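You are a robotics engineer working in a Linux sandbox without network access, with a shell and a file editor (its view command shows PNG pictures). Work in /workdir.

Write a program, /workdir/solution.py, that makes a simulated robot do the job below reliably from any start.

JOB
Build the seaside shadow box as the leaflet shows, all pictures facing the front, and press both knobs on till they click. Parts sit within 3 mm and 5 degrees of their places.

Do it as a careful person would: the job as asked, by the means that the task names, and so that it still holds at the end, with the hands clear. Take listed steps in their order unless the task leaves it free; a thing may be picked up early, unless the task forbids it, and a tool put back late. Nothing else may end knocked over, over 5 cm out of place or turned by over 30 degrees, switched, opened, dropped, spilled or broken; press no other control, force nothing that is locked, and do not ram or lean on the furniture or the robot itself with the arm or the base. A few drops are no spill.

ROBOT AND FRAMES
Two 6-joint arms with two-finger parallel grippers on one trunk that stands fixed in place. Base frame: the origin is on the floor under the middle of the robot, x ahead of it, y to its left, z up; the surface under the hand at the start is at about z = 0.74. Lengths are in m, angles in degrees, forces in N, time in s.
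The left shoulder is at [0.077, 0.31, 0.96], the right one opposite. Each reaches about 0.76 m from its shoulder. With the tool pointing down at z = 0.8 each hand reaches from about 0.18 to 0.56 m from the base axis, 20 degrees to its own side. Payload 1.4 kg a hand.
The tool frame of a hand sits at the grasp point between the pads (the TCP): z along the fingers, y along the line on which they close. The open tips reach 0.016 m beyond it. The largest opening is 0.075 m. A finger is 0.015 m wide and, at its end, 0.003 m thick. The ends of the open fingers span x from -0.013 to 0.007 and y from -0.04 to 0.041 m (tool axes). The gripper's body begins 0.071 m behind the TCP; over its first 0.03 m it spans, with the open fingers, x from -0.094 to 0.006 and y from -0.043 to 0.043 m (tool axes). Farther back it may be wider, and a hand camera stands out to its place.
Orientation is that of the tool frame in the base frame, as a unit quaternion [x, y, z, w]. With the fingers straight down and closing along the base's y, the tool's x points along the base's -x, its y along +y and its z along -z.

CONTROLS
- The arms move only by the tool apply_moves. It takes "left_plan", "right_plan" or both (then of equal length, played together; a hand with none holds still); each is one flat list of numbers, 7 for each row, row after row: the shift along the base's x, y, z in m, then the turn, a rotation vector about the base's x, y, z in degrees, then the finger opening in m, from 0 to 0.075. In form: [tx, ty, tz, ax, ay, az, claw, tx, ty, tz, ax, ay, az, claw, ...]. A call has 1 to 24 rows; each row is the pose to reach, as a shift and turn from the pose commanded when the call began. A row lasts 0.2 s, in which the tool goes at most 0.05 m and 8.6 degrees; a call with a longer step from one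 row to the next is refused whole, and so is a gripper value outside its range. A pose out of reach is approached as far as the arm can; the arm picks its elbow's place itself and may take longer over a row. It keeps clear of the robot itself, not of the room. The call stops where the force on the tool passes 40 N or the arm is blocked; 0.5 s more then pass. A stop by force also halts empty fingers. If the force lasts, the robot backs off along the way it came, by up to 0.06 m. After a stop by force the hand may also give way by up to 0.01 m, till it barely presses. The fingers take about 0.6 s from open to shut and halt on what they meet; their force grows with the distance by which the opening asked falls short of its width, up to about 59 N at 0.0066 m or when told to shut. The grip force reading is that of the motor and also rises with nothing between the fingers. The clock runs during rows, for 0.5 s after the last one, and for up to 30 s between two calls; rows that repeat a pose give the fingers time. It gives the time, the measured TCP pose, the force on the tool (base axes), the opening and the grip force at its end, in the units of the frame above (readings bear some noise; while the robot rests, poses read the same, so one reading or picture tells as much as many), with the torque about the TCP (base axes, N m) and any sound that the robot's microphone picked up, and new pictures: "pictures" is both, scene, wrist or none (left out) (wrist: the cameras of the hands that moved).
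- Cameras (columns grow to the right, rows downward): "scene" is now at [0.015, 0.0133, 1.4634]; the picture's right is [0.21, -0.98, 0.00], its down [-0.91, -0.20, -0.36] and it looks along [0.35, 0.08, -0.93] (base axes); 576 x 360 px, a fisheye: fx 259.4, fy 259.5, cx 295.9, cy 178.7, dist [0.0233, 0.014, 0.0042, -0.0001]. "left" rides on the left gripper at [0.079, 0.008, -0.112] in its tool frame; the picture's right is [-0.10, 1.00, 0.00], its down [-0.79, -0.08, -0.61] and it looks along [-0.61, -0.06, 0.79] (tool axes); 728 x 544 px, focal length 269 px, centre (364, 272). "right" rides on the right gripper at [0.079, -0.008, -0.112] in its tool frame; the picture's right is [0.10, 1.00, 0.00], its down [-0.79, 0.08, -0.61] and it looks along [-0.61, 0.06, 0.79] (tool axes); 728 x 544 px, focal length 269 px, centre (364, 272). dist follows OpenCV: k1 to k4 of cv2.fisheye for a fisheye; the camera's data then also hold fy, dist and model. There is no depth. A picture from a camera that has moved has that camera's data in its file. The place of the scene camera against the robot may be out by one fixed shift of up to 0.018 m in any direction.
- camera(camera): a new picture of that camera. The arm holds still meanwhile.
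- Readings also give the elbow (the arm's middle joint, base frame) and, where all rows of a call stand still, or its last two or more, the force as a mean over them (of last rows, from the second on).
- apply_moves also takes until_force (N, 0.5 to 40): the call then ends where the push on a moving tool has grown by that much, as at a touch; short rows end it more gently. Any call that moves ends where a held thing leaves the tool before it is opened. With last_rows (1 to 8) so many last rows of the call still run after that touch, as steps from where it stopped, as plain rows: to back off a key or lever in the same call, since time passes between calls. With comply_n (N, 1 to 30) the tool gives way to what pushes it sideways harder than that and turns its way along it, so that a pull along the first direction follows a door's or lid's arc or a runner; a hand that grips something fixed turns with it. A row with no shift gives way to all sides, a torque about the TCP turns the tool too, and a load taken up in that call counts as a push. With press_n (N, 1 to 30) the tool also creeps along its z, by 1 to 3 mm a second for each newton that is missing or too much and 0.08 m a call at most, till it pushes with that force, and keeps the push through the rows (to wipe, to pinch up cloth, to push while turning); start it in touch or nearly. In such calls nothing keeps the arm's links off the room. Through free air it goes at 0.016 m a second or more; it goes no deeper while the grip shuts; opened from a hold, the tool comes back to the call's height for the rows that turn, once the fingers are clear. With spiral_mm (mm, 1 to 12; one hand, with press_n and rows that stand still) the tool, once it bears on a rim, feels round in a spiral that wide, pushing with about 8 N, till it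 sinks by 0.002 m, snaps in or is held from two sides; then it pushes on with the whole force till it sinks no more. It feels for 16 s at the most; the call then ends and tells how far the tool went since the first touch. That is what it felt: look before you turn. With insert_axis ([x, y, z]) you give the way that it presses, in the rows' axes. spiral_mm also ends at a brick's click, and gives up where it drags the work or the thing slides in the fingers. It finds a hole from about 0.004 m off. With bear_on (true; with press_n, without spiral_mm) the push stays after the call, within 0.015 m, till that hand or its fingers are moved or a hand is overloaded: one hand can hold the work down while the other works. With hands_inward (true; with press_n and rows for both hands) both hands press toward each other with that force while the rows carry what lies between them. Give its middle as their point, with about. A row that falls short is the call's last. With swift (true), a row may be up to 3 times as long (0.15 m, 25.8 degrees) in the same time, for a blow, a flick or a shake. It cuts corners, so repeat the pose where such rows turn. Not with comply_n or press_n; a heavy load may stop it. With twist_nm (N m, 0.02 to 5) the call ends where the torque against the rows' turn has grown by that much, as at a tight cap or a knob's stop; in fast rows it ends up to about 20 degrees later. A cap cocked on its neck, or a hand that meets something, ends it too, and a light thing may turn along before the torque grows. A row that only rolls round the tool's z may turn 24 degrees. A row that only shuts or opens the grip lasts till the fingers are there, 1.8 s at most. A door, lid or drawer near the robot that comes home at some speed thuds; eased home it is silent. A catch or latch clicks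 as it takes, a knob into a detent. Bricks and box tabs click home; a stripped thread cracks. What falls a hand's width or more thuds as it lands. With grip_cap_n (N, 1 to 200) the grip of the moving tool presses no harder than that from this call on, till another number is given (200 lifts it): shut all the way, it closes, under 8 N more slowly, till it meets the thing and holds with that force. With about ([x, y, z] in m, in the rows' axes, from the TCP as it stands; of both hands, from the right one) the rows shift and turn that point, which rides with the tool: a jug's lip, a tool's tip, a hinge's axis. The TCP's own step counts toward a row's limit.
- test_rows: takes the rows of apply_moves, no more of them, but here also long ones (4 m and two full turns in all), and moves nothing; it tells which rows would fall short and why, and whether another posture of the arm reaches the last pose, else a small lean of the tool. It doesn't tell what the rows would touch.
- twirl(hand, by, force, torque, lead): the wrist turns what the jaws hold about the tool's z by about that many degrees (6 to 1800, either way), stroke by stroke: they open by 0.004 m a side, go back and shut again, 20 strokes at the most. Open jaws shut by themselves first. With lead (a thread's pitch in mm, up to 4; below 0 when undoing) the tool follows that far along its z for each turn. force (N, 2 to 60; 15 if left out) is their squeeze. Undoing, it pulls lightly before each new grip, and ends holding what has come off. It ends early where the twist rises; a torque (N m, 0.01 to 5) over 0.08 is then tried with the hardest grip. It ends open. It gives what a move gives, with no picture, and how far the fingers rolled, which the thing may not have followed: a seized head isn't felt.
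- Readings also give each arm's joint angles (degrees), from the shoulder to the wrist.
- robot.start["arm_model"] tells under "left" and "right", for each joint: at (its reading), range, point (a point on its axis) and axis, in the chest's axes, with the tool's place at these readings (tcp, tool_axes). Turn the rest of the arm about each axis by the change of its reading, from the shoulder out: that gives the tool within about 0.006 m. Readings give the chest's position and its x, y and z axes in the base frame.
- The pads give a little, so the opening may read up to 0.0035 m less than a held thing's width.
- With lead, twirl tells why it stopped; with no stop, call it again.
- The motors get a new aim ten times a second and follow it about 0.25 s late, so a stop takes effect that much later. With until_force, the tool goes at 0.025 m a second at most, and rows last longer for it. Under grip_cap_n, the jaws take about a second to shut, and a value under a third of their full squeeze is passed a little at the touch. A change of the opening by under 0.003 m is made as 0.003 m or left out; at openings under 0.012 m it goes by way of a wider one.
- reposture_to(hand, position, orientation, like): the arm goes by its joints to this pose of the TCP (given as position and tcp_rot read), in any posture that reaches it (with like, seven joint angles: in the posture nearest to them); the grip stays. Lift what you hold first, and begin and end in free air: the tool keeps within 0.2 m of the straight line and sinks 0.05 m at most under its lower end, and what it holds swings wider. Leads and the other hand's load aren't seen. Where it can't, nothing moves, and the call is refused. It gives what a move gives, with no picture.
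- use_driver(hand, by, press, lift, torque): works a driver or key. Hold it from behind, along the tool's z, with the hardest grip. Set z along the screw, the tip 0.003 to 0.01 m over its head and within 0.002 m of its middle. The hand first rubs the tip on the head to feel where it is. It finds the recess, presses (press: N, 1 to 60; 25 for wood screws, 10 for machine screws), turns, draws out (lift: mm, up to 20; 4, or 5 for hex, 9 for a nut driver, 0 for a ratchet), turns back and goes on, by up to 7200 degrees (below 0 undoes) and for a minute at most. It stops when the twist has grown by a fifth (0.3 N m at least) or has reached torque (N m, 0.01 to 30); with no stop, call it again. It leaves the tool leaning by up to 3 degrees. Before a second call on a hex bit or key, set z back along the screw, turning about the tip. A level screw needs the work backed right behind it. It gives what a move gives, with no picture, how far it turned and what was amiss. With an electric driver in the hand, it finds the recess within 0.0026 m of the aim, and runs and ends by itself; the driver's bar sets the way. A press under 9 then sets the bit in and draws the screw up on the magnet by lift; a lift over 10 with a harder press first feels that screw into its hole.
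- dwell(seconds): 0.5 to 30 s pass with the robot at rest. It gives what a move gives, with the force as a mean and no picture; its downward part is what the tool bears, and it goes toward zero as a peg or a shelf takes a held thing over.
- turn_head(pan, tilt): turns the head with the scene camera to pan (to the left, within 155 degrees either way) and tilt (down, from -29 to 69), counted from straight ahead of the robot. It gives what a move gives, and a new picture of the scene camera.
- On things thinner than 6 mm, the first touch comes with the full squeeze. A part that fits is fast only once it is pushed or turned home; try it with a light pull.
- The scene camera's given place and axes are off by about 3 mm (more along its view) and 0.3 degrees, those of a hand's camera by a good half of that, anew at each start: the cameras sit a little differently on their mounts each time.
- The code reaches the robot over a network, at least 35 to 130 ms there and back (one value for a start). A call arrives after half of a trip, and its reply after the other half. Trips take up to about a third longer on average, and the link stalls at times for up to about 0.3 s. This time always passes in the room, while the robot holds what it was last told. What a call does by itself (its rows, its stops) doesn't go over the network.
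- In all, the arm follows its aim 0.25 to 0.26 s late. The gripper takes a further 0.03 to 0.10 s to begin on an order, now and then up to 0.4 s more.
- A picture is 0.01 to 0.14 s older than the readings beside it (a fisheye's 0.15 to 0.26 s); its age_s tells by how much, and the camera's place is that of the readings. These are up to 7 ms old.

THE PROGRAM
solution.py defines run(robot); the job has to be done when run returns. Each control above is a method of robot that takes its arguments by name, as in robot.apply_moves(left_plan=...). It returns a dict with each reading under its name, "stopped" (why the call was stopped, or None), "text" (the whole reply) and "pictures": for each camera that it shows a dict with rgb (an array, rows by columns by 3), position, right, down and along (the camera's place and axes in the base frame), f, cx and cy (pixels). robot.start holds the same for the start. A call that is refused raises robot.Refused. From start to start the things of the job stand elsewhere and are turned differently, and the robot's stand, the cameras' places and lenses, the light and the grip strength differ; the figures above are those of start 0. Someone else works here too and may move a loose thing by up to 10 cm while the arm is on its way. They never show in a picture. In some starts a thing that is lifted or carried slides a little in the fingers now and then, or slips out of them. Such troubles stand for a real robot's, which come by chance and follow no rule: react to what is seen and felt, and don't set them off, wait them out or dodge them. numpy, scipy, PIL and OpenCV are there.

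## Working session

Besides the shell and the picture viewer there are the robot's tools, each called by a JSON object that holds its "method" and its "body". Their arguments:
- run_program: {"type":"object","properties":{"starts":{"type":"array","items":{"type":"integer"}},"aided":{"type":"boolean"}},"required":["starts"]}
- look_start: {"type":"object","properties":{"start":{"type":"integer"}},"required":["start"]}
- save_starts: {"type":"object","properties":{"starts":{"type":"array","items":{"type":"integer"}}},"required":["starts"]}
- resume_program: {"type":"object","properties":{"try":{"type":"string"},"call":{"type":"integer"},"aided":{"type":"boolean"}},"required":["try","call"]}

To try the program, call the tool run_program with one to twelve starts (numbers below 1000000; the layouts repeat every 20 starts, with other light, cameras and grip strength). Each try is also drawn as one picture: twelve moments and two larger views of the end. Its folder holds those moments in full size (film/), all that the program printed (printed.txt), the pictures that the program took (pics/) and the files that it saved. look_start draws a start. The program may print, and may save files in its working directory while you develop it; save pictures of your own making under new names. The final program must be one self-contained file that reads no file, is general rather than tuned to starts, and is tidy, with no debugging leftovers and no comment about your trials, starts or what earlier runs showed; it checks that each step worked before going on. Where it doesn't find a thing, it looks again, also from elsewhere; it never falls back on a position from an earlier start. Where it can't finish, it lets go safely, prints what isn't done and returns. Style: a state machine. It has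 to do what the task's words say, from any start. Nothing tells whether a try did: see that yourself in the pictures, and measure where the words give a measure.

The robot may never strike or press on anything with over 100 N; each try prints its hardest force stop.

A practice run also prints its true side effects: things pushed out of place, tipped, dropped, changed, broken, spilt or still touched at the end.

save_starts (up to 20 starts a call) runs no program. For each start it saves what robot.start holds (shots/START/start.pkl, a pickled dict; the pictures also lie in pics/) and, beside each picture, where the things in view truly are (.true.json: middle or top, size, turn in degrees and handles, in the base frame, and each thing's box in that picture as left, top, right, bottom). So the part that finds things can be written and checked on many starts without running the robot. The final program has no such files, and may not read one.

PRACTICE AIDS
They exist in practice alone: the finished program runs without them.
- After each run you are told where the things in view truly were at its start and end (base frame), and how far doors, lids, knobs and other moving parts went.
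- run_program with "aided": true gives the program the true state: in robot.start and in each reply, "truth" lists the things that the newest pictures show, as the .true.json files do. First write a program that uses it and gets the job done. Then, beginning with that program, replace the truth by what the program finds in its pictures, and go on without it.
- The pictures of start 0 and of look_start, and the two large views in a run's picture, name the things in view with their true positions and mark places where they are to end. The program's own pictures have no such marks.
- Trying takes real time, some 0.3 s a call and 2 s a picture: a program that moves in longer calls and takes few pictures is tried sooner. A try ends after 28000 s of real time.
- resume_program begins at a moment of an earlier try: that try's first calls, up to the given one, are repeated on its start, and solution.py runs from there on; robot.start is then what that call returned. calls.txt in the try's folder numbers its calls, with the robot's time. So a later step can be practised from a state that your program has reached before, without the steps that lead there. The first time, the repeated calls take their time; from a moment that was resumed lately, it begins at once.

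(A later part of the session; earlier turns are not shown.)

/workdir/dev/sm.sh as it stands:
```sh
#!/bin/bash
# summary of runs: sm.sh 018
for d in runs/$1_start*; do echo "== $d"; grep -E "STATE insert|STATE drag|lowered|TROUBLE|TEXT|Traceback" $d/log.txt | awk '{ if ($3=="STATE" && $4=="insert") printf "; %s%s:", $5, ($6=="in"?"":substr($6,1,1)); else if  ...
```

```bash
cd /workdir && dev/sm.sh 024; awk '/STATE pick right side/,0' runs/024_start18/log.txt | head -90 | cut -c1-230
```

```text
== runs/024_start11

   0    1 END todo ['surf', 'beach huts', 'boat', 'wave', 'pier', 'lighthouse', 'big wheel', 'left side panel', 'right side panel', 'sky', 'pane', 'top frame', 'front knob', 'back knob']
== runs/024_start12
 [drag]; surf: 0.0; beachh: 0.2; boat: 1.0; wave: 0.8; pier: -0.3; lighthouse: 0.6; bigw: 1.3; lighthouse: -0.9; lefts: -0.3; rights: 2.0 1.3; sky: 0.4; pane: 0.9; topf: -0.2; frontk: 6.4 0.2 snap; backk: 1.5 snap
 583 1697 END todo []
== runs/024_start13
 [drag]; surf: 1.2; beachh: 1.0; boat: 0.6; wave: -0.1; pier: 0.4; lighthouse: 0.3; bigw: -0.7; lefts: 2.6; rights: 0.1 [drag] [drag] [drag] [drag] [drag] [drag]; bigw: 0.2; sky: -0.3; pane: 3.3 !T@573; pane: 1.0; lighthouse: 0.0; topf: 0.1; frontk: 3.9 3.6 3.7 3.4 3.4 3.7 snap !T@730; frontk: 1.2; backk: 0.4 snap
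 783 2340 END todo []
== runs/024_start14
 [drag]; surf: 0.5; beachh: 1.3; boat: 1.4; wave: 0.2; pier: 0.7; lighthouse: 0.8; bigw: 0.1; lefts: 0.4; rights: 2.8; sky: 1.0; pane: 0.8; topf: -0.2; frontk: 1.1 snap; backk: 0.2 snap
 541 1615 END todo []
== runs/024_start16

   0    1 END todo ['surf', 'beach huts', 'boat', 'wave', 'pier', 'lighthouse', 'big wheel', 'left side panel', 'right side panel', 'sky', 'pane', 'top frame', 'front knob', 'back knob']
== runs/024_start17
 [drag]; surf: 0.8; beachh: 1.4; boat: 0.4; wave: -0.1; pier: 0.9; lighthouse: 0.9; bigw: 0.3; lefts: 0.7; rights: 0.8; sky: -0.6; pane: 12.9 12.7 12.5 12.5 88.7 90.3 !T@548 !T@561 !T@571 !T@581 !T@591 !T@601; pane: 5.2 7.1 3.9 11.6 8.7 11.7 !T@729; pane: 11.3 0.0 11.2 3.2 10.9 10.2 !T@837
 844 3136 END todo ['pane', 'top frame', 'front knob', 'back knob']
== runs/024_start18
 [drag]; surf: 0.2; beachh: 0.8; boat: 0.5; wave: 0.2; pier: -0.0; lighthouse: 0.9; bigw: 0.3; lefts: -0.0; rights: 0.9; sky: 0.7 -0.3 !T@419 !T@437 !T@453 !T@464 !T@473 !T@482; sky: !T@510 !T@517
 522 1785 END todo ['sky', 'pane', 'top frame', 'front knob', 'back knob']
== runs/024_start9
 [drag]; surf: 10.1 0.9; beachh: 0.7; boat: 0.1; wave: 0.8; pier: 0.7; lighthouse: 1.4; bigw: 0.6 !T@331 !T@355; lefts: 0.4; rights: 0.6; sky: 0.3; pane: 1.1; topf: -0.5; frontk: 1.6 snap; backk: 1.4 snap
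 657 1752 END todo []
 299  782 STATE pick right side panel x0 lean-30 yaw-0
 302  793   reach left (0.474 0.333 0.867) (1.5 -0.9 -2.6)(0.4 0.1 0.4) q (1 30 91 53 119 86) off (-0.1 0.3 -0.0 2.8 0.4 -0.0) w28.1
 303  793   look#91L cutout board  500:0.90:0.82 d4.6 (-0.4 -0.7 -0.3)(-0.3 0.1 0.0) err(0 -3 -1) y0.6 t0/0 
 303  793   settle 0 (2.4 0.3 -2.9)(0.8 0.0 0.4) -> (2.4 0.3 -2.9)(0.8 0.0 0.4)
 304  795   glide (0.7 0.5 -0.4)(-0.0 0.1 0.0) w28.1 F(0.9 0.4 0.8) T(0.01 0.04 -0.03)
 305  796   look#92L cutout board  500:0.92:0.75 d1.8 (-0.1 -0.4 0.1)(-0.1 -0.1 -0.0) err(0 -3 -1) y0.6 t0/0 
 306  797   settle 1 (1.8 1.5 -2.3)(0.2 0.1 -0.0) -> (0.2 -0.3 -0.6)(-0.2 0.2 0.0)
 307  799   jaws 3.1 (-0.0 -0.1 0.0)(-0.0 0.0 0.0) F(-1.1 -0.2 1.2) T(0.03 -0.01 0.02)
 308  803   glide (0.4 -0.2 2.0)(-0.2 -0.0 0.1) w3.1 F(0.5 -0.5 -2.0) T(-0.04 -0.01 -0.03)
 308  803 STATE carry right side panel 
 311  818   reach left (0.378 -0.055 0.967) (0.7 0.6 -0.2)(-0.2 -0.1 -0.3) q (44 32 67 58 66 -48) off (-0.1 0.2 -0.0 2.7 0.4 0.0) w3.1
 312  820   look#93L box  500:0.69:0.69 d4.3 (-0.6 -1.9 0.6)(-0.2 0.3 -0.1) err(1 -5 0) y-0.1 t0/0 BAD:beach huts 250:0.36,pier 166:0.37
 314  830   reach right (0.310 -0.161 0.870) (-0.5 -1.2 -0.4)(-0.0 -0.1 -0.3) q (13 -1 140 20 72 53) off (-0.2 -0.6 0.2 -4.7 0.5 -0.5) w34.1
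 315  831   look#94R box  500:0.98:0.96 d3.1 (1.4 1.8 0.0)(0.1 -0.2 0.1) err(1 -5 0) y-0.0 t0/0 
 315  831     spot right side panel 500:0.94 d11.3 (-1.5 0.2 -0.4)(0.0 0.2 0.1) err(1 -5 -1) y0.4 t1/0 => (1.6 -0.3 129.4)(-0.5 -0.1 0.4)
 315  831 STATE insert right side panel in hand (-0.6 -0.0 1.5)(-0.0 -0.1 -0.1) eyes 2
 315  831   settle 0 (1.7 -0.1 -3.4)(-0.5 -0.1 -0.4) -> (1.7 -0.1 -3.4)(-0.5 -0.1 -0.4)
 316  834   glide (-0.6 -0.2 0.5)(0.1 -0.2 -0.1) w3.1 F(0.0 -0.5 0.4) T(0.04 0.03 0.01)
 316  834   settle 0 (-0.3 -0.0 -0.5)(0.1 -0.2 -0.1) -> (-0.3 -0.0 -0.5)(0.1 -0.2 -0.1)
 317  836   look#95R box  500:0.97:0.96 d0.2 (0.0 0.0 -0.0)(0.0 0.0 0.0) err(1 -5 0) y-0.0 t0/0 
 317  836     spot right side panel 500:0.95 d1.5 (-0.0 -0.0 -0.0)(-0.0 0.0 -0.1) err(1 -5 -0) y-0.0 t0/0 => (-0.4 -0.1 96.5)(0.1 -0.2 -0.0)
 318  838   look#96L box  500:0.70:0.69 d1.0 (0.6 0.3 -0.2)(-0.0 -0.1 0.1) err(1 -5 0) y-0.0 t0/0 BAD:beach huts 235:0.38
 318  838     spot right side panel 500:0.49 d0.7 (0.2 -0.3 0.1)(-0.2 -0.1 0.1) err(1 -4 -1) y0.0 t0/0 => (0.5 -0.6 96.0)(-0.0 -0.3 0.1)
 323  844   settle 5 (0.6 -0.5 -1.0)(-0.0 -0.3 -0.1) -> (0.2 -0.2 1.0)(0.1 -0.4 -0.2)
 324  846    down (-1.5 -1.8 90.6)(0.0 -0.4 0.1) F(-2.1 1.5 0.2) T(0.00 -0.01 0.00)
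 325  854    push (2, 0.6) (1.6 0.2 81.0)(0.4 -0.7 0.0) F(0.3 -0.3 -0.2) T(-0.06 -0.02 0.03)
 326  856    down (-0.1 0.1 67.0)(0.1 -0.1 -0.1) F(2.7 -1.2 0.8) T(0.03 0.02 0.00)
 327  857    down (0.5 0.0 53.6)(-0.2 -0.0 -0.2) F(1.8 -1.7 -0.4) T(0.02 0.03 -0.01)
 328  859    down (0.2 0.4 39.6)(0.6 -0.5 0.3) F(-1.8 0.3 -0.8) T(0.00 -0.01 -0.02)
 329  861    down (0.2 0.0 25.4)(-0.1 -0.0 -0.0) F(1.7 -1.1 0.4) T(0.04 0.06 0.04)
 330  863    down (0.6 0.9 13.6)(0.5 -0.6 -0.0) F(-2.8 1.3 2.2) T(-0.05 -0.08 0.04)
 331  864    down (0.3 1.1 13.1)(0.5 -0.6 -0.0) F(-2.0 2.6 2.2) T(0.00 -0.04 0.10)
 332  867    push (3, 0.0) (1.3 1.0 6.1)(0.3 -0.4 0.1) F(-0.5 -0.3 0.8) T(-0.08 -0.04 0.04)
 333  869    down (0.1 0.9 1.7)(0.5 -0.3 0.2) F(-3.5 2.4 0.3) T(-0.05 -0.18 0.01)
 334  871    down (0.7 0.5 -0.1)(0.5 -0.4 0.0) F(-4.3 3.9 2.6) T(0.06 -0.14 0.12)
 335  873    relax (-0.2 0.9 0.9)(0.5 -0.4 -0.1) F(-0.7 0.3 -1.3) T(-0.05 -0.11 0.03)
 335  873   lowered (0, 0) h0.9
 336  875   look#97R box  500:0.98:0.96 d1.7 (0.1 0.4 0.1)(0.0 0.0 0.0) err(-0 -5 0) y-0.0 t0/0 
 336  875     spot right side panel 500:1.00 d2.0 (0.5 -0.8 -0.3)(-0.3 -0.0 0.1) err(1 -4 -0) y0.0 t0/1 => (-0.1 0.2 0.6)(0.2 -0.4 0.0)
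 337  877   look#98L box  500:0.66:0.76 d1.6 (0.4 0.1 0.2)(-0.0 0.1 -0.0) err(-0 -5 0) y-0.0 t0/0 BAD:pier 160:0.36
 337  877     spot right side panel 71:0.66 d0.9 (0.1 -0.3 0.0)(-0.2 -0.1 0.1) err(1 -4 -1) y0.1 t0/1 => (0.7 -0.2 0.1)(0.1 -0.5 0.2)
 337  877 STATE release right side panel 
 338  879   jaws 22.1 (-0.7 0.1 -0.1)(-0.2 -0.1 0.0) F(0.1 -0.2 -0.4) T(-0.02 0.02 0.01)
 339  881   glide (-0.5 -0.1 -0.8)(0.0 0.2 0.1) w22.1 F(-0.3 -0.5 -1.9) T(0.03 -0.06 -0.03)
 339  881 STATE inspect right side panel 
 340  882   look#99R box  500:0.98:0.97 d1.7 (0.1 0.0 0.0)(0.0 0.0 -0.0) err(-0 -5 0) y-0.0 t0/0 
 340  882     spot right side panel 500:0.98 d2.2 (0.1 0.0 -0.1)(-0.4 -0.2 -0.1) err(0 -5 0) y-0.1 t0/0 => (0.1 0.0 -0.0)(-0.4 -0.2 -0.1)
 341  883   look#100L box  500:0.76:0.75 d1.6 (0.3 -0.2 0.6)(-0.0 -0.0 -0.0) err(-0 -5 0) y-0.0 t0/0 BAD:wave 89:0.37
 341  883     spot right side panel 360:0.36 d1.1 (0.0 0.0 0.0)(-0.0 0.0 0.0) err(0 -5 0) y-0.1 t0/0 => (0.1 0.0 -0.0)(-0.4 -0.2 -0.1)
 341  884 STATE pick sky x0 lean-15 yaw180
 342  888   reach right (0.492 -0.322 0.868) (1.5 0.1 0.9)(0.2 -0.1 -0.4) q (-2 42 72 67 104 78) off (-0.2 -0.5 0.3 -4.8 0.5 -0.6) w28.1
 343  890   look#101R panel board  500:0.80:0.80 d3.4 (2.5 -1.4 1.5)(-0.3 -0.2 -0.4) err(2 -5 -1) y0.4 t0/0 
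 344  892   settle 1 (5.1 0.2 2.2)(-0.1 -0.3 -0.9) -> (0.8 -0.2 2.3)(-0.4 0.1 -0.0)
 345  894   glide (0.1 -0.4 -1.0)(-0.2 -0.1 0.0) w28.1 F(0.6 0.3 1.2) T(0.00 0.01 -0.01)
 346  895   look#102R panel board  500:0.81:0.75 d1.6 (0.3 -0.3 -0.0)(-0.1 0.1 0.0) err(2 -5 -1) y0.4 t0/0 
 348  897   settle 2 (0.7 -0.4 -3.1)(-0.4 0.0 -0.0) -> (-0.2 -0.6 -0.5)(-0.1 0.5 -0.0)
 349  899   jaws 3.1 (0.1 -0.4 0.4)(0.1 0.1 0.1) F(-1.5 0.1 0.8) T(0.00 0.00 0.00)
 350  903   glide (0.7 2.1 5.4)(0.8 -0.1 -0.0) w3.1 F(0.0 0.2 -2.1) T(-0.01 -0.04 0.03)
 350  903 STATE carry sky 
 350  903   reach right (0.300 0.004 0.967) NO WAY
 352  918   reach left (0.186 0.480 0.990) (-0.3 -0.1 -3.0)(0.1 0.6 -0.3) q (-57 -3 104 75 89 -2) off (-0.0 0.2 -0.0 2.8 0.5 0.0) w22.1
 354  929   reach right (0.300 0.004 0.967) (-0.2 -2.1 0.6)(0.1 -0.4 0.1) q (50 28 72 77 102 57) off (-0.0 -0.6 0.4 -4.8 0.4 -0.5) w3.1
 355  930   look#103R box  500:0.93:0.91 d3.0 (0.0 2.8 1.5)(0.6 0.3 0.2) err(-0 -5 0) y-0.1 t0/0 
 357  941   reach left (0.353 0.158 0.892) (-0.3 -0.6 0.2)(-0.3 0.1 0.0) q (12 23 101 56 58 -13) off (-0.0 0.2 -0.0 2.8 0.5 0.0) w22.1
 358  942   look#104L box  500:0.89:0.82 d3.0 (-5.2 -0.7 -0.8)(0.2 0.7 -0.3) err(-0 -5 0) y-0.1 t0/0 BAD:pier 144:0.26
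 358  942     spot sky 500:0.82 d9.8 (-0.2 -1.2 0.7)(-0.8 -0.3 -0.4) err(1 -5 -1) y-0.7 t2/1 => (-0.9 -0.8 127.9)(-1.6 -0.2 -0.6)
 358  942 STATE insert sky in hand (0.6 -0.0 -0.8)(0.9 0.1 0.1) eyes 2
 359  945   settle 1 (1.1 0.7 -1.9)(1.6 0.2 0.6) -> (-0.0 -0.2 -0.1)(0.1 -0.2 0.3)
 360  948   glide (-0.8 -0.6 -1.9)(-0.2 -0.1 0.0) w3.1 F(0.3 1.5 -0.2) T(0.00 0.00 -0.05)
 361  950   settle 1 (-0.7 -0.9 -2.9)(-0.2 -0.1 0.0) -> (0.6 0.8 1.7)(0.4 -0.4 -0.0)
 362  951   look#105L box  500:0.86:0.80 d0.2 (0.0 -0.0 -0.0)(-0.0 -0.0 -0.0) err(-0 -5 0) y-0.1 t0/0 BAD:pier 142:0.30
 362  951     spot sky 500:0.75 d1.4 (-0.6 -0.6 -0.4)(-0.0 0.0 0.1) err(1 -5 -1) y0.1 t1/0 => (-1.1 -1.5 93.9)(-0.4 0.5 0.2)
 363  953   look#106R box  500:0.94:0.87 d0.8 (0.2 -0.7 -0.2)(0.0 0.1 -0.2) err(-0 -5 0) y-0.1 t0/0 BAD:left side panel 83:0.23
 363  953     spot sky 500:0.97 d0.9 (0.1 0.8 -0.1)(0.7 0.0 0.1) err(1 -5 -2) y0.4 t0/0 => (-1.1 -1.0 93.4)(0.0 0.4 0.5)
 369  961   settle 6 (1.2 0.8 1.6)(-0.0 -0.4 -0.5) -> (-1.0 -1.2 -0.8)(-0.4 0.3 0.1)
 370  963    down (1.0 -0.6 88.3)(-0.3 0.1 -0.1) F(0.2 0.1 1.0) T(-0.01 -0.02 0.00)
 371  973    push (2, 0.6) (-0.2 -0.3 80.3)(-0.3 0.4 -0.1) F(1.3 1.4 0.6) T(0.05 0.03 -0.03)
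 372  974    down (0.6 0.1 66.5)(0.2 0.2 -0.1) F(-0.2 1.6 0.5) T(-0.05 0.01 -0.03)
 373  976    down (-0.4 0.2 50.2)(-0.8 0.9 -0.1) F(-1.9 -0.8 -0.7) T(-0.01 0.00 0.02)
 374  978    down (0.8 0.5 36.4)(-0.2 0.3 -0.1) F(0.7 0.3 0.1) T(-0.01 0.03 -0.03)
 375  980    down (1.0 1.5 21.4)(0.8 -0.2 -0.1) F(0.9 0.9 -0.5) T(-0.03 0.01 -0.05)
 376  982    down (-0.3 0.8 4.4)(-0.2 0.5 -0.1) F(-0.7 -2.2 0.1) T(0.03 0.01 0.00)
 377  984    down (-1.0 1.5 0.3)(-0.4 0.6 -0.1) F(-3.7 -3.3 2.4) T(0.03 -0.18 0.03)
 378  986    relax (-0.9 1.4 0.7)(-0.4 0.6 -0.1) F(-1.9 -1.8 0.2) T(0.04 -0.11 0.01)
 378  986   lowered (0, 0) h0.7
 379  987   look#107L box  500:0.75:0.83 d1.1 (0.3 -0.2 0.0)(0.0 0.0 0.0) err(0 -5 0) y-0.1 t0/0 BAD:lighthouse 35:0.19
 379  987     spot sky 423:0.70 d2.1 (0.2 4.4 0.3)(2.4 -0.1 0.5) err(0 -1 -0) y0.3 t2/1 => (-0.9 5.9 1.0)(2.0 0.5 0.4)
 380  989   look#108R box  500:0.92:0.80 d2.0 (-1.0 4.0 0.7)(0.6 0.2 0.1) err(0 -5 0) y-0.2 t0/0 BAD:beach huts 367:0.18
 380  989     spot sky 59:0.17 d1.1 (0.0 0.0 0.0)(-0.0 0.0 -0.0) err(0 -3 -2) y0.6 t3/1 => (-0.3 3.2 -0.5)(2.6 0.5 0.7)
 381 1000   glide (-0.5 0.7 -0.1)(-0.0 -0.2 0.1) w3.1 F(0.5 1.8 0.1) T(0.01 0.01 0.00)
```

View /workdir/runs/024_start18/film.png

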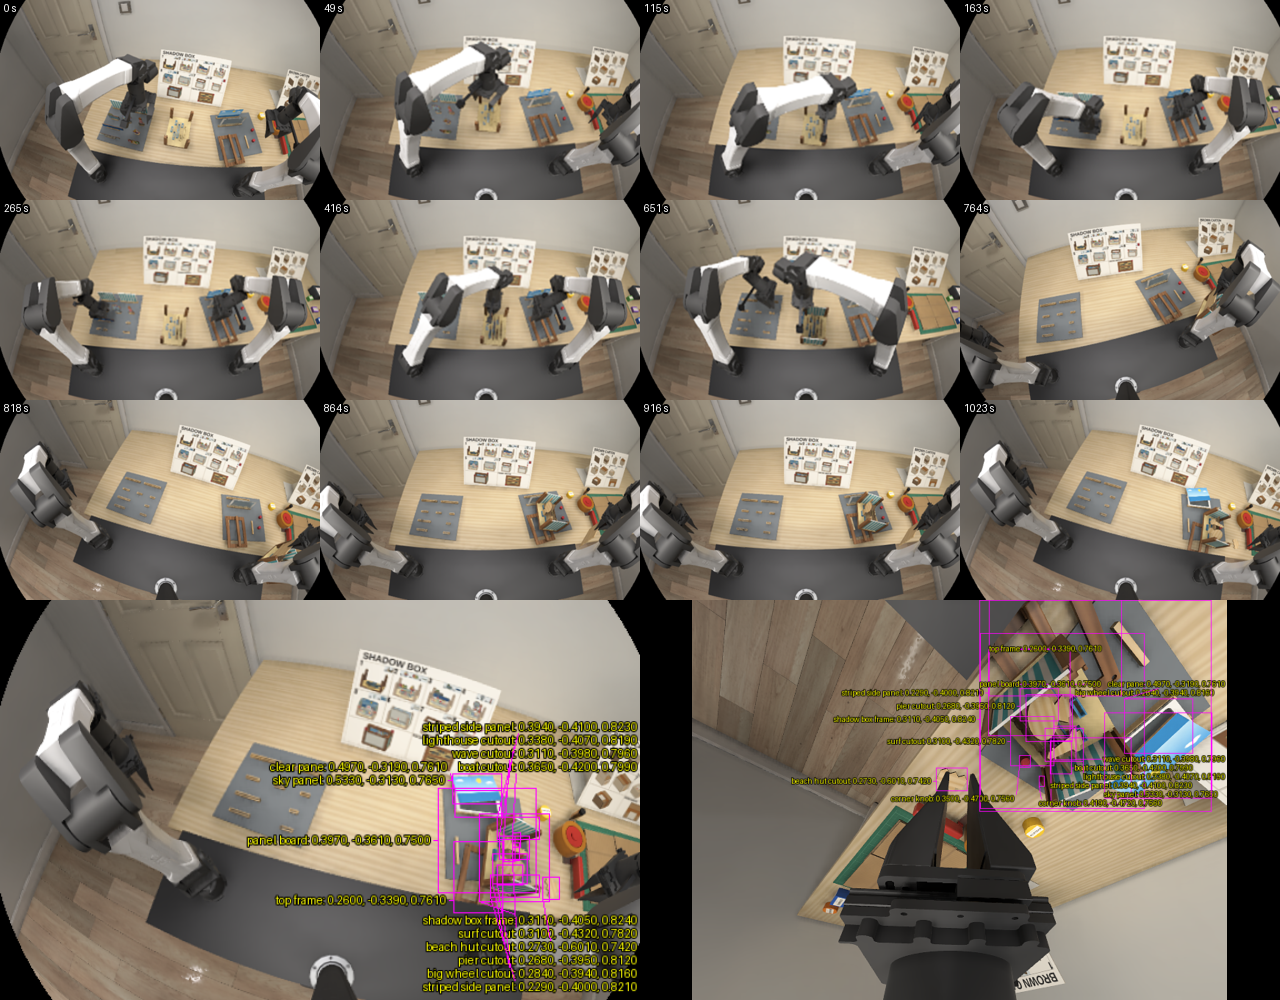

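```bash
cd /workdir && awk '$1>=380' runs/024_start18/log.txt | head -75 | cut -c1-230
```

```text
 380  989   look#108R box  500:0.92:0.80 d2.0 (-1.0 4.0 0.7)(0.6 0.2 0.1) err(0 -5 0) y-0.2 t0/0 BAD:beach huts 367:0.18
 380  989     spot sky 59:0.17 d1.1 (0.0 0.0 0.0)(-0.0 0.0 -0.0) err(0 -3 -2) y0.6 t3/1 => (-0.3 3.2 -0.5)(2.6 0.5 0.7)
 381 1000   glide (-0.5 0.7 -0.1)(-0.0 -0.2 0.1) w3.1 F(0.5 1.8 0.1) T(0.01 0.01 0.00)
 382 1002   settle 1 (0.1 -2.6 -1.8)(-2.7 -0.7 -0.6) -> (-0.7 1.2 -1.0)(0.0 0.1 -0.2)
 383 1003   look#109L box  500:0.94:0.81 d0.2 (-0.0 -0.0 0.0)(-0.0 -0.0 -0.0) err(1 -5 0) y-0.2 t0/0 BAD:pier 141:0.28
 383 1003     spot sky 500:0.75 d2.0 (0.4 -3.2 -0.7)(-1.0 -0.1 0.3) err(0 -6 -2) y1.3 t1/3 => (1.2 -4.5 96.2)(-1.1 -0.2 0.4)
 384 1004   look#110R box  500:0.90:0.87 d1.0 (0.4 -4.2 0.6)(-0.6 -0.0 0.4) err(1 -5 0) y-0.1 t0/0 
 384 1004     spot sky 364:0.15 d0.8 (0.0 0.0 0.0)(0.0 0.0 -0.0) err(1 -4 -2) y1.1 t1/3 => (1.2 -2.2 95.8)(-0.8 -0.2 0.2)
 390 1014   settle 6 (-1.1 2.0 -0.8)(0.8 0.2 -0.2) -> (0.3 0.8 0.3)(0.3 -0.2 -0.0)
 391 1015    down (0.5 0.3 90.3)(-0.6 0.2 0.1) F(-2.0 -2.8 0.9) T(0.02 -0.07 -0.03)
 392 1024    push (2, 0.6) (1.1 -0.6 89.3)(-0.2 -0.3 0.1) F(0.1 0.3 3.3) T(-0.03 -0.18 0.05)
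 393 1034    push (2, 1.3) (0.4 0.6 83.8)(-0.3 -0.0 0.1) F(-0.2 -0.9 -0.6) T(0.03 -0.06 0.05)
 394 1036    down (1.0 1.3 72.5)(0.2 -0.3 0.2) F(0.6 1.5 0.1) T(0.04 0.01 0.07)
 395 1037    down (0.6 1.7 64.4)(-0.4 0.1 0.2) F(-1.4 -1.2 1.8) T(0.08 0.00 0.04)
 396 1039    down (0.7 2.0 54.0)(0.3 -0.3 0.2) F(1.6 1.4 1.5) T(0.11 -0.01 0.10)
 397 1041    down (0.9 2.6 45.1)(-0.4 0.1 0.1) F(-1.7 -1.8 1.6) T(0.09 0.01 0.06)
 398 1043    down (1.5 2.6 35.3)(0.2 -0.3 0.1) F(1.7 3.8 2.7) T(0.13 0.00 0.06)
 399 1045    down (0.7 2.9 24.3)(-0.4 0.2 0.3) F(-1.2 -2.6 1.0) T(0.15 -0.05 0.00)
 400 1047    down (0.4 2.8 11.9)(0.4 -0.2 0.2) F(1.1 1.3 1.1) T(0.12 0.01 0.08)
 401 1049    down (0.2 2.6 10.8)(0.1 -0.1 0.2) F(-1.7 -2.4 0.5) T(0.21 0.00 0.04)
 402 1053    push (3, 0.0) (0.1 1.6 8.3)(0.0 0.1 0.1) F(-0.1 -0.3 2.1) T(0.16 -0.05 0.00)
 403 1055    down (0.3 2.5 4.5)(0.0 0.2 0.1) F(-1.7 -2.2 1.5) T(0.17 -0.04 0.06)
 404 1057    down (0.4 2.4 1.2)(-0.2 0.2 0.1) F(-1.2 -2.9 1.0) T(0.18 -0.02 0.07)
 405 1059    down (0.4 2.8 0.5)(-0.2 0.2 0.1) F(-1.5 -1.3 2.2) T(0.15 -0.02 0.04)
 406 1063    push (3, 0.0) (-0.2 2.4 -0.4)(0.3 -0.0 0.1) F(1.9 1.3 4.9) T(0.17 0.08 0.04)
 407 1065    relax (-0.5 3.0 -0.3)(0.4 0.1 0.2) F(0.3 0.8 0.5) T(0.18 0.01 0.04)
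 407 1065   lowered (0, 0) h-0.3
 408 1067   look#111L box  500:0.71:0.79 d1.1 (0.2 0.6 0.0)(-0.0 -0.0 0.0) err(1 -5 -1) y-0.1 t0/1 BAD:lighthouse 33:0.04
 408 1067     spot sky 276:0.74 d2.1 (0.4 2.8 -0.4)(1.4 -0.3 0.3) err(0 -1 -1) y0.4 t2/2 => (-0.3 5.2 -0.7)(1.8 -0.2 0.4)
 409 1068   look#112R box  500:0.72:0.58 d2.2 (-0.6 2.4 0.8)(-0.1 0.1 -0.1) err(1 -5 -1) y-0.1 t0/1 BAD:beach huts 359:0.18,pier 381:0.34,big wheel 342:0.25,top frame 500:0.25
 409 1068     spot sky 43:0.21 d1.2 (0.0 0.0 0.0)(0.0 0.0 -0.0) err(0 -3 -3) y0.6 t2/2 => (0.2 3.2 -2.1)(2.3 -0.3 0.7)
 410 1079   glide (-0.0 -0.8 8.6)(0.5 -0.8 0.2) w3.1 F(-0.2 -1.0 -5.5) T(0.19 -0.01 0.02)
 413 1085   settle 3 (1.0 -3.2 7.2)(-1.8 -0.6 -0.5) -> (0.9 -1.1 4.0)(-0.1 -0.5 0.0)
 414 1089   seek box False (0.296 -0.051 0.741) -7 err(3 -4 -61) y0.9 t0/3
 414 1089   look#113L box LOST 500:0.08:0.33/500:0.16:0.33 d0.3 (0.0 0.0 0.0)(0.0 0.0 -0.0) err(3 -4 -61) y0.9 t0/3 BAD:box 500:0.16,beach huts 41:0.14,wave 21:0.01,pier 146:0.04,lighthouse 120:0.02,big wheel 84:0.10,left side pan
 415 1094   wait
 416 1097   seek box False (0.296 -0.051 0.741) -7 err(3 -4 -61) y0.9 t0/3
 416 1097   look#114L box LOST 500:0.08:0.33/500:0.15:0.34 d0.3 (0.0 0.0 0.0)(0.0 0.0 -0.0) err(3 -4 -61) y0.9 t0/3 BAD:box 500:0.15,beach huts 39:0.18,wave 23:0.02,pier 141:0.04,lighthouse 121:0.05,big wheel 76:0.10,left side pan
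 417 1105   seek box False (0.296 -0.051 0.741) -7 err(3 -4 -61) y0.9 t0/3
 417 1105   look#115R box LOST 500:0.07:0.38/500:0.08:0.39 d1.9 (0.0 0.0 0.0)(-0.0 0.0 -0.0) err(3 -4 -61) y0.9 t0/3 BAD:box 500:0.08,surf 439:0.10,beach huts 305:0.26,boat 132:0.16,wave 474:0.26,pier 295:0.01,lighthouse 172:0.05,
 418 1111   wait
 419 1114   seek box False (0.296 -0.051 0.741) -7 err(3 -4 -61) y0.9 t0/3
 419 1114   look#116R box LOST 500:0.08:0.38/500:0.07:0.38 d1.9 (0.0 0.0 0.0)(-0.0 0.0 -0.0) err(3 -4 -61) y0.9 t0/3 BAD:box 500:0.07,surf 434:0.07,beach huts 306:0.23,boat 133:0.18,wave 478:0.21,pier 346:0.00,lighthouse 172:0.05,
 419 1114 TROUBLE the box is not in sight
 419 1114 STATE recover sky 
 420 1120   jaws 22.1 (-0.4 -0.5 0.2)(-0.1 -0.0 0.1) F(-0.7 0.0 -0.1) T(0.01 0.03 0.00)
 421 1123   jaws 3.1 (-0.2 0.4 -0.3)(-0.1 -0.1 0.1) F(1.4 1.3 -4.0) T(0.19 0.02 -0.01)
 422 1128   glide (-0.2 -0.4 1.8)(-0.1 -0.0 0.1) w3.1 F(-3.0 -3.8 -6.7) T(0.20 -0.04 -0.03)
 422 1128 STATE survey sky 
 424 1141   reach left (0.186 0.480 0.990) (1.0 1.7 0.3)(-0.1 -0.0 0.3) q (-57 -3 105 75 90 -2) off (-0.1 0.2 -0.1 2.5 0.5 -0.0) w22.1
 426 1158   reach right (0.186 -0.480 0.990) (-2.2 -2.1 -1.6)(-0.4 1.5 -0.1) q (-51 -1 103 81 89 4) off (0.0 -0.4 0.5 -4.9 0.7 -0.4) w3.1
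 427 1165   seek box False (0.296 -0.051 0.741) -7 err(158 444 -115) y46.9 t0/13
 428 1180   seek box False (0.296 -0.051 0.741) -7 err(159 443 -115) y46.9 t0/13
 429 1193   seek box False (0.296 -0.051 0.741) -7 err(159 443 -114) y46.9 t0/13
 430 1205   seek box False (0.296 -0.051 0.741) -7 err(159 443 -114) y46.9 t0/13
 431 1221   reach left (0.354 0.298 0.961) (0.0 1.5 0.3)(0.3 -0.1 -0.1) q (-1 6 101 64 89 5) off (-0.1 0.2 -0.1 2.5 0.5 -0.0) w22.1
 432 1224   seek box True (0.437 -0.292 0.740) 95 err(300 202 -114) y-31.3 t0/13
 432 1224 STATE carry sky 
 434 1249   reach right (0.380 -0.299 0.966) (4.9 -33.7 6.7)(-8.4 -1.2 0.9) q (0 12 95 83 76 -92) off (0.1 -0.4 0.5 -4.9 0.7 -0.4) w3.1
 435 1253   seek box False (0.437 -0.292 0.740) 95 err(45 5 -78) y1.7 t0/7
 435 1253   look#122R box LOST 500:0.16:0.19/500:0.16:0.19 d11.7 (0.0 0.0 0.0)(-0.0 -0.0 0.0) err(45 5 -78) y1.7 t0/7 BAD:box 500:0.16,panel board 500:0.22,surf 412:0.14,beach huts 115:0.13,boat 75:0.22,wave 373:0.14,pier 339:0.05
 436 1263   wait
 437 1267   seek box False (0.437 -0.292 0.740) 95 err(44 5 -77) y1.7 t0/7
 437 1267   look#123R box LOST 500:0.19:0.18/500:0.15:0.19 d11.7 (0.0 0.0 0.0)(-0.0 -0.0 -0.0) err(44 5 -77) y1.7 t0/7 BAD:box 500:0.15,panel board 500:0.22,surf 420:0.10,beach huts 131:0.12,boat 78:0.20,wave 371:0.13,pier 341:0.0
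 437 1267 TROUBLE the box is not in sight
 437 1267 STATE recover sky 
 438 1277   jaws 22.1 (-0.7 -0.3 -0.5)(0.0 -0.0 0.1) F(-1.1 0.1 0.0) T(0.00 0.02 -0.04)
 439 1280   jaws 3.1 (0.1 0.4 -0.7)(0.0 -0.0 -0.0) F(-4.2 -0.6 -3.6) T(-0.09 0.49 0.05)
 439 1280 STATE survey sky 
 440 1292   reach left (0.186 0.480 0.990) (-0.7 -1.0 -1.5)(-0.3 0.2 0.1) q (-57 -2 104 76 90 -2) off (-0.1 0.2 -0.1 2.5 0.6 -0.1) w22.1
 442 1312   reach right (0.186 -0.480 0.990) (-3.2 -1.5 -2.3)(-0.7 1.6 -0.5) q (-51 -1 103 81 89 4) off (0.1 -0.4 0.5 -4.9 0.7 -0.4) w3.1
 443 1321   seek box False (0.437 -0.292 0.740) 95 err(299 203 -110) y-31.3 t0/12
 443 1321   seek front knob True (0.358 -0.476 0.747) 0 err(9 -13 -1) y66.0 t0/0
 443 1321   seek back knob True (0.428 -0.483 0.747) 0 err(79 -20 -1) y66.0 t0/0
 444 1337   seek box False (0.437 -0.292 0.740) 95 err(299 203 -110) y-31.4 t0/12
```

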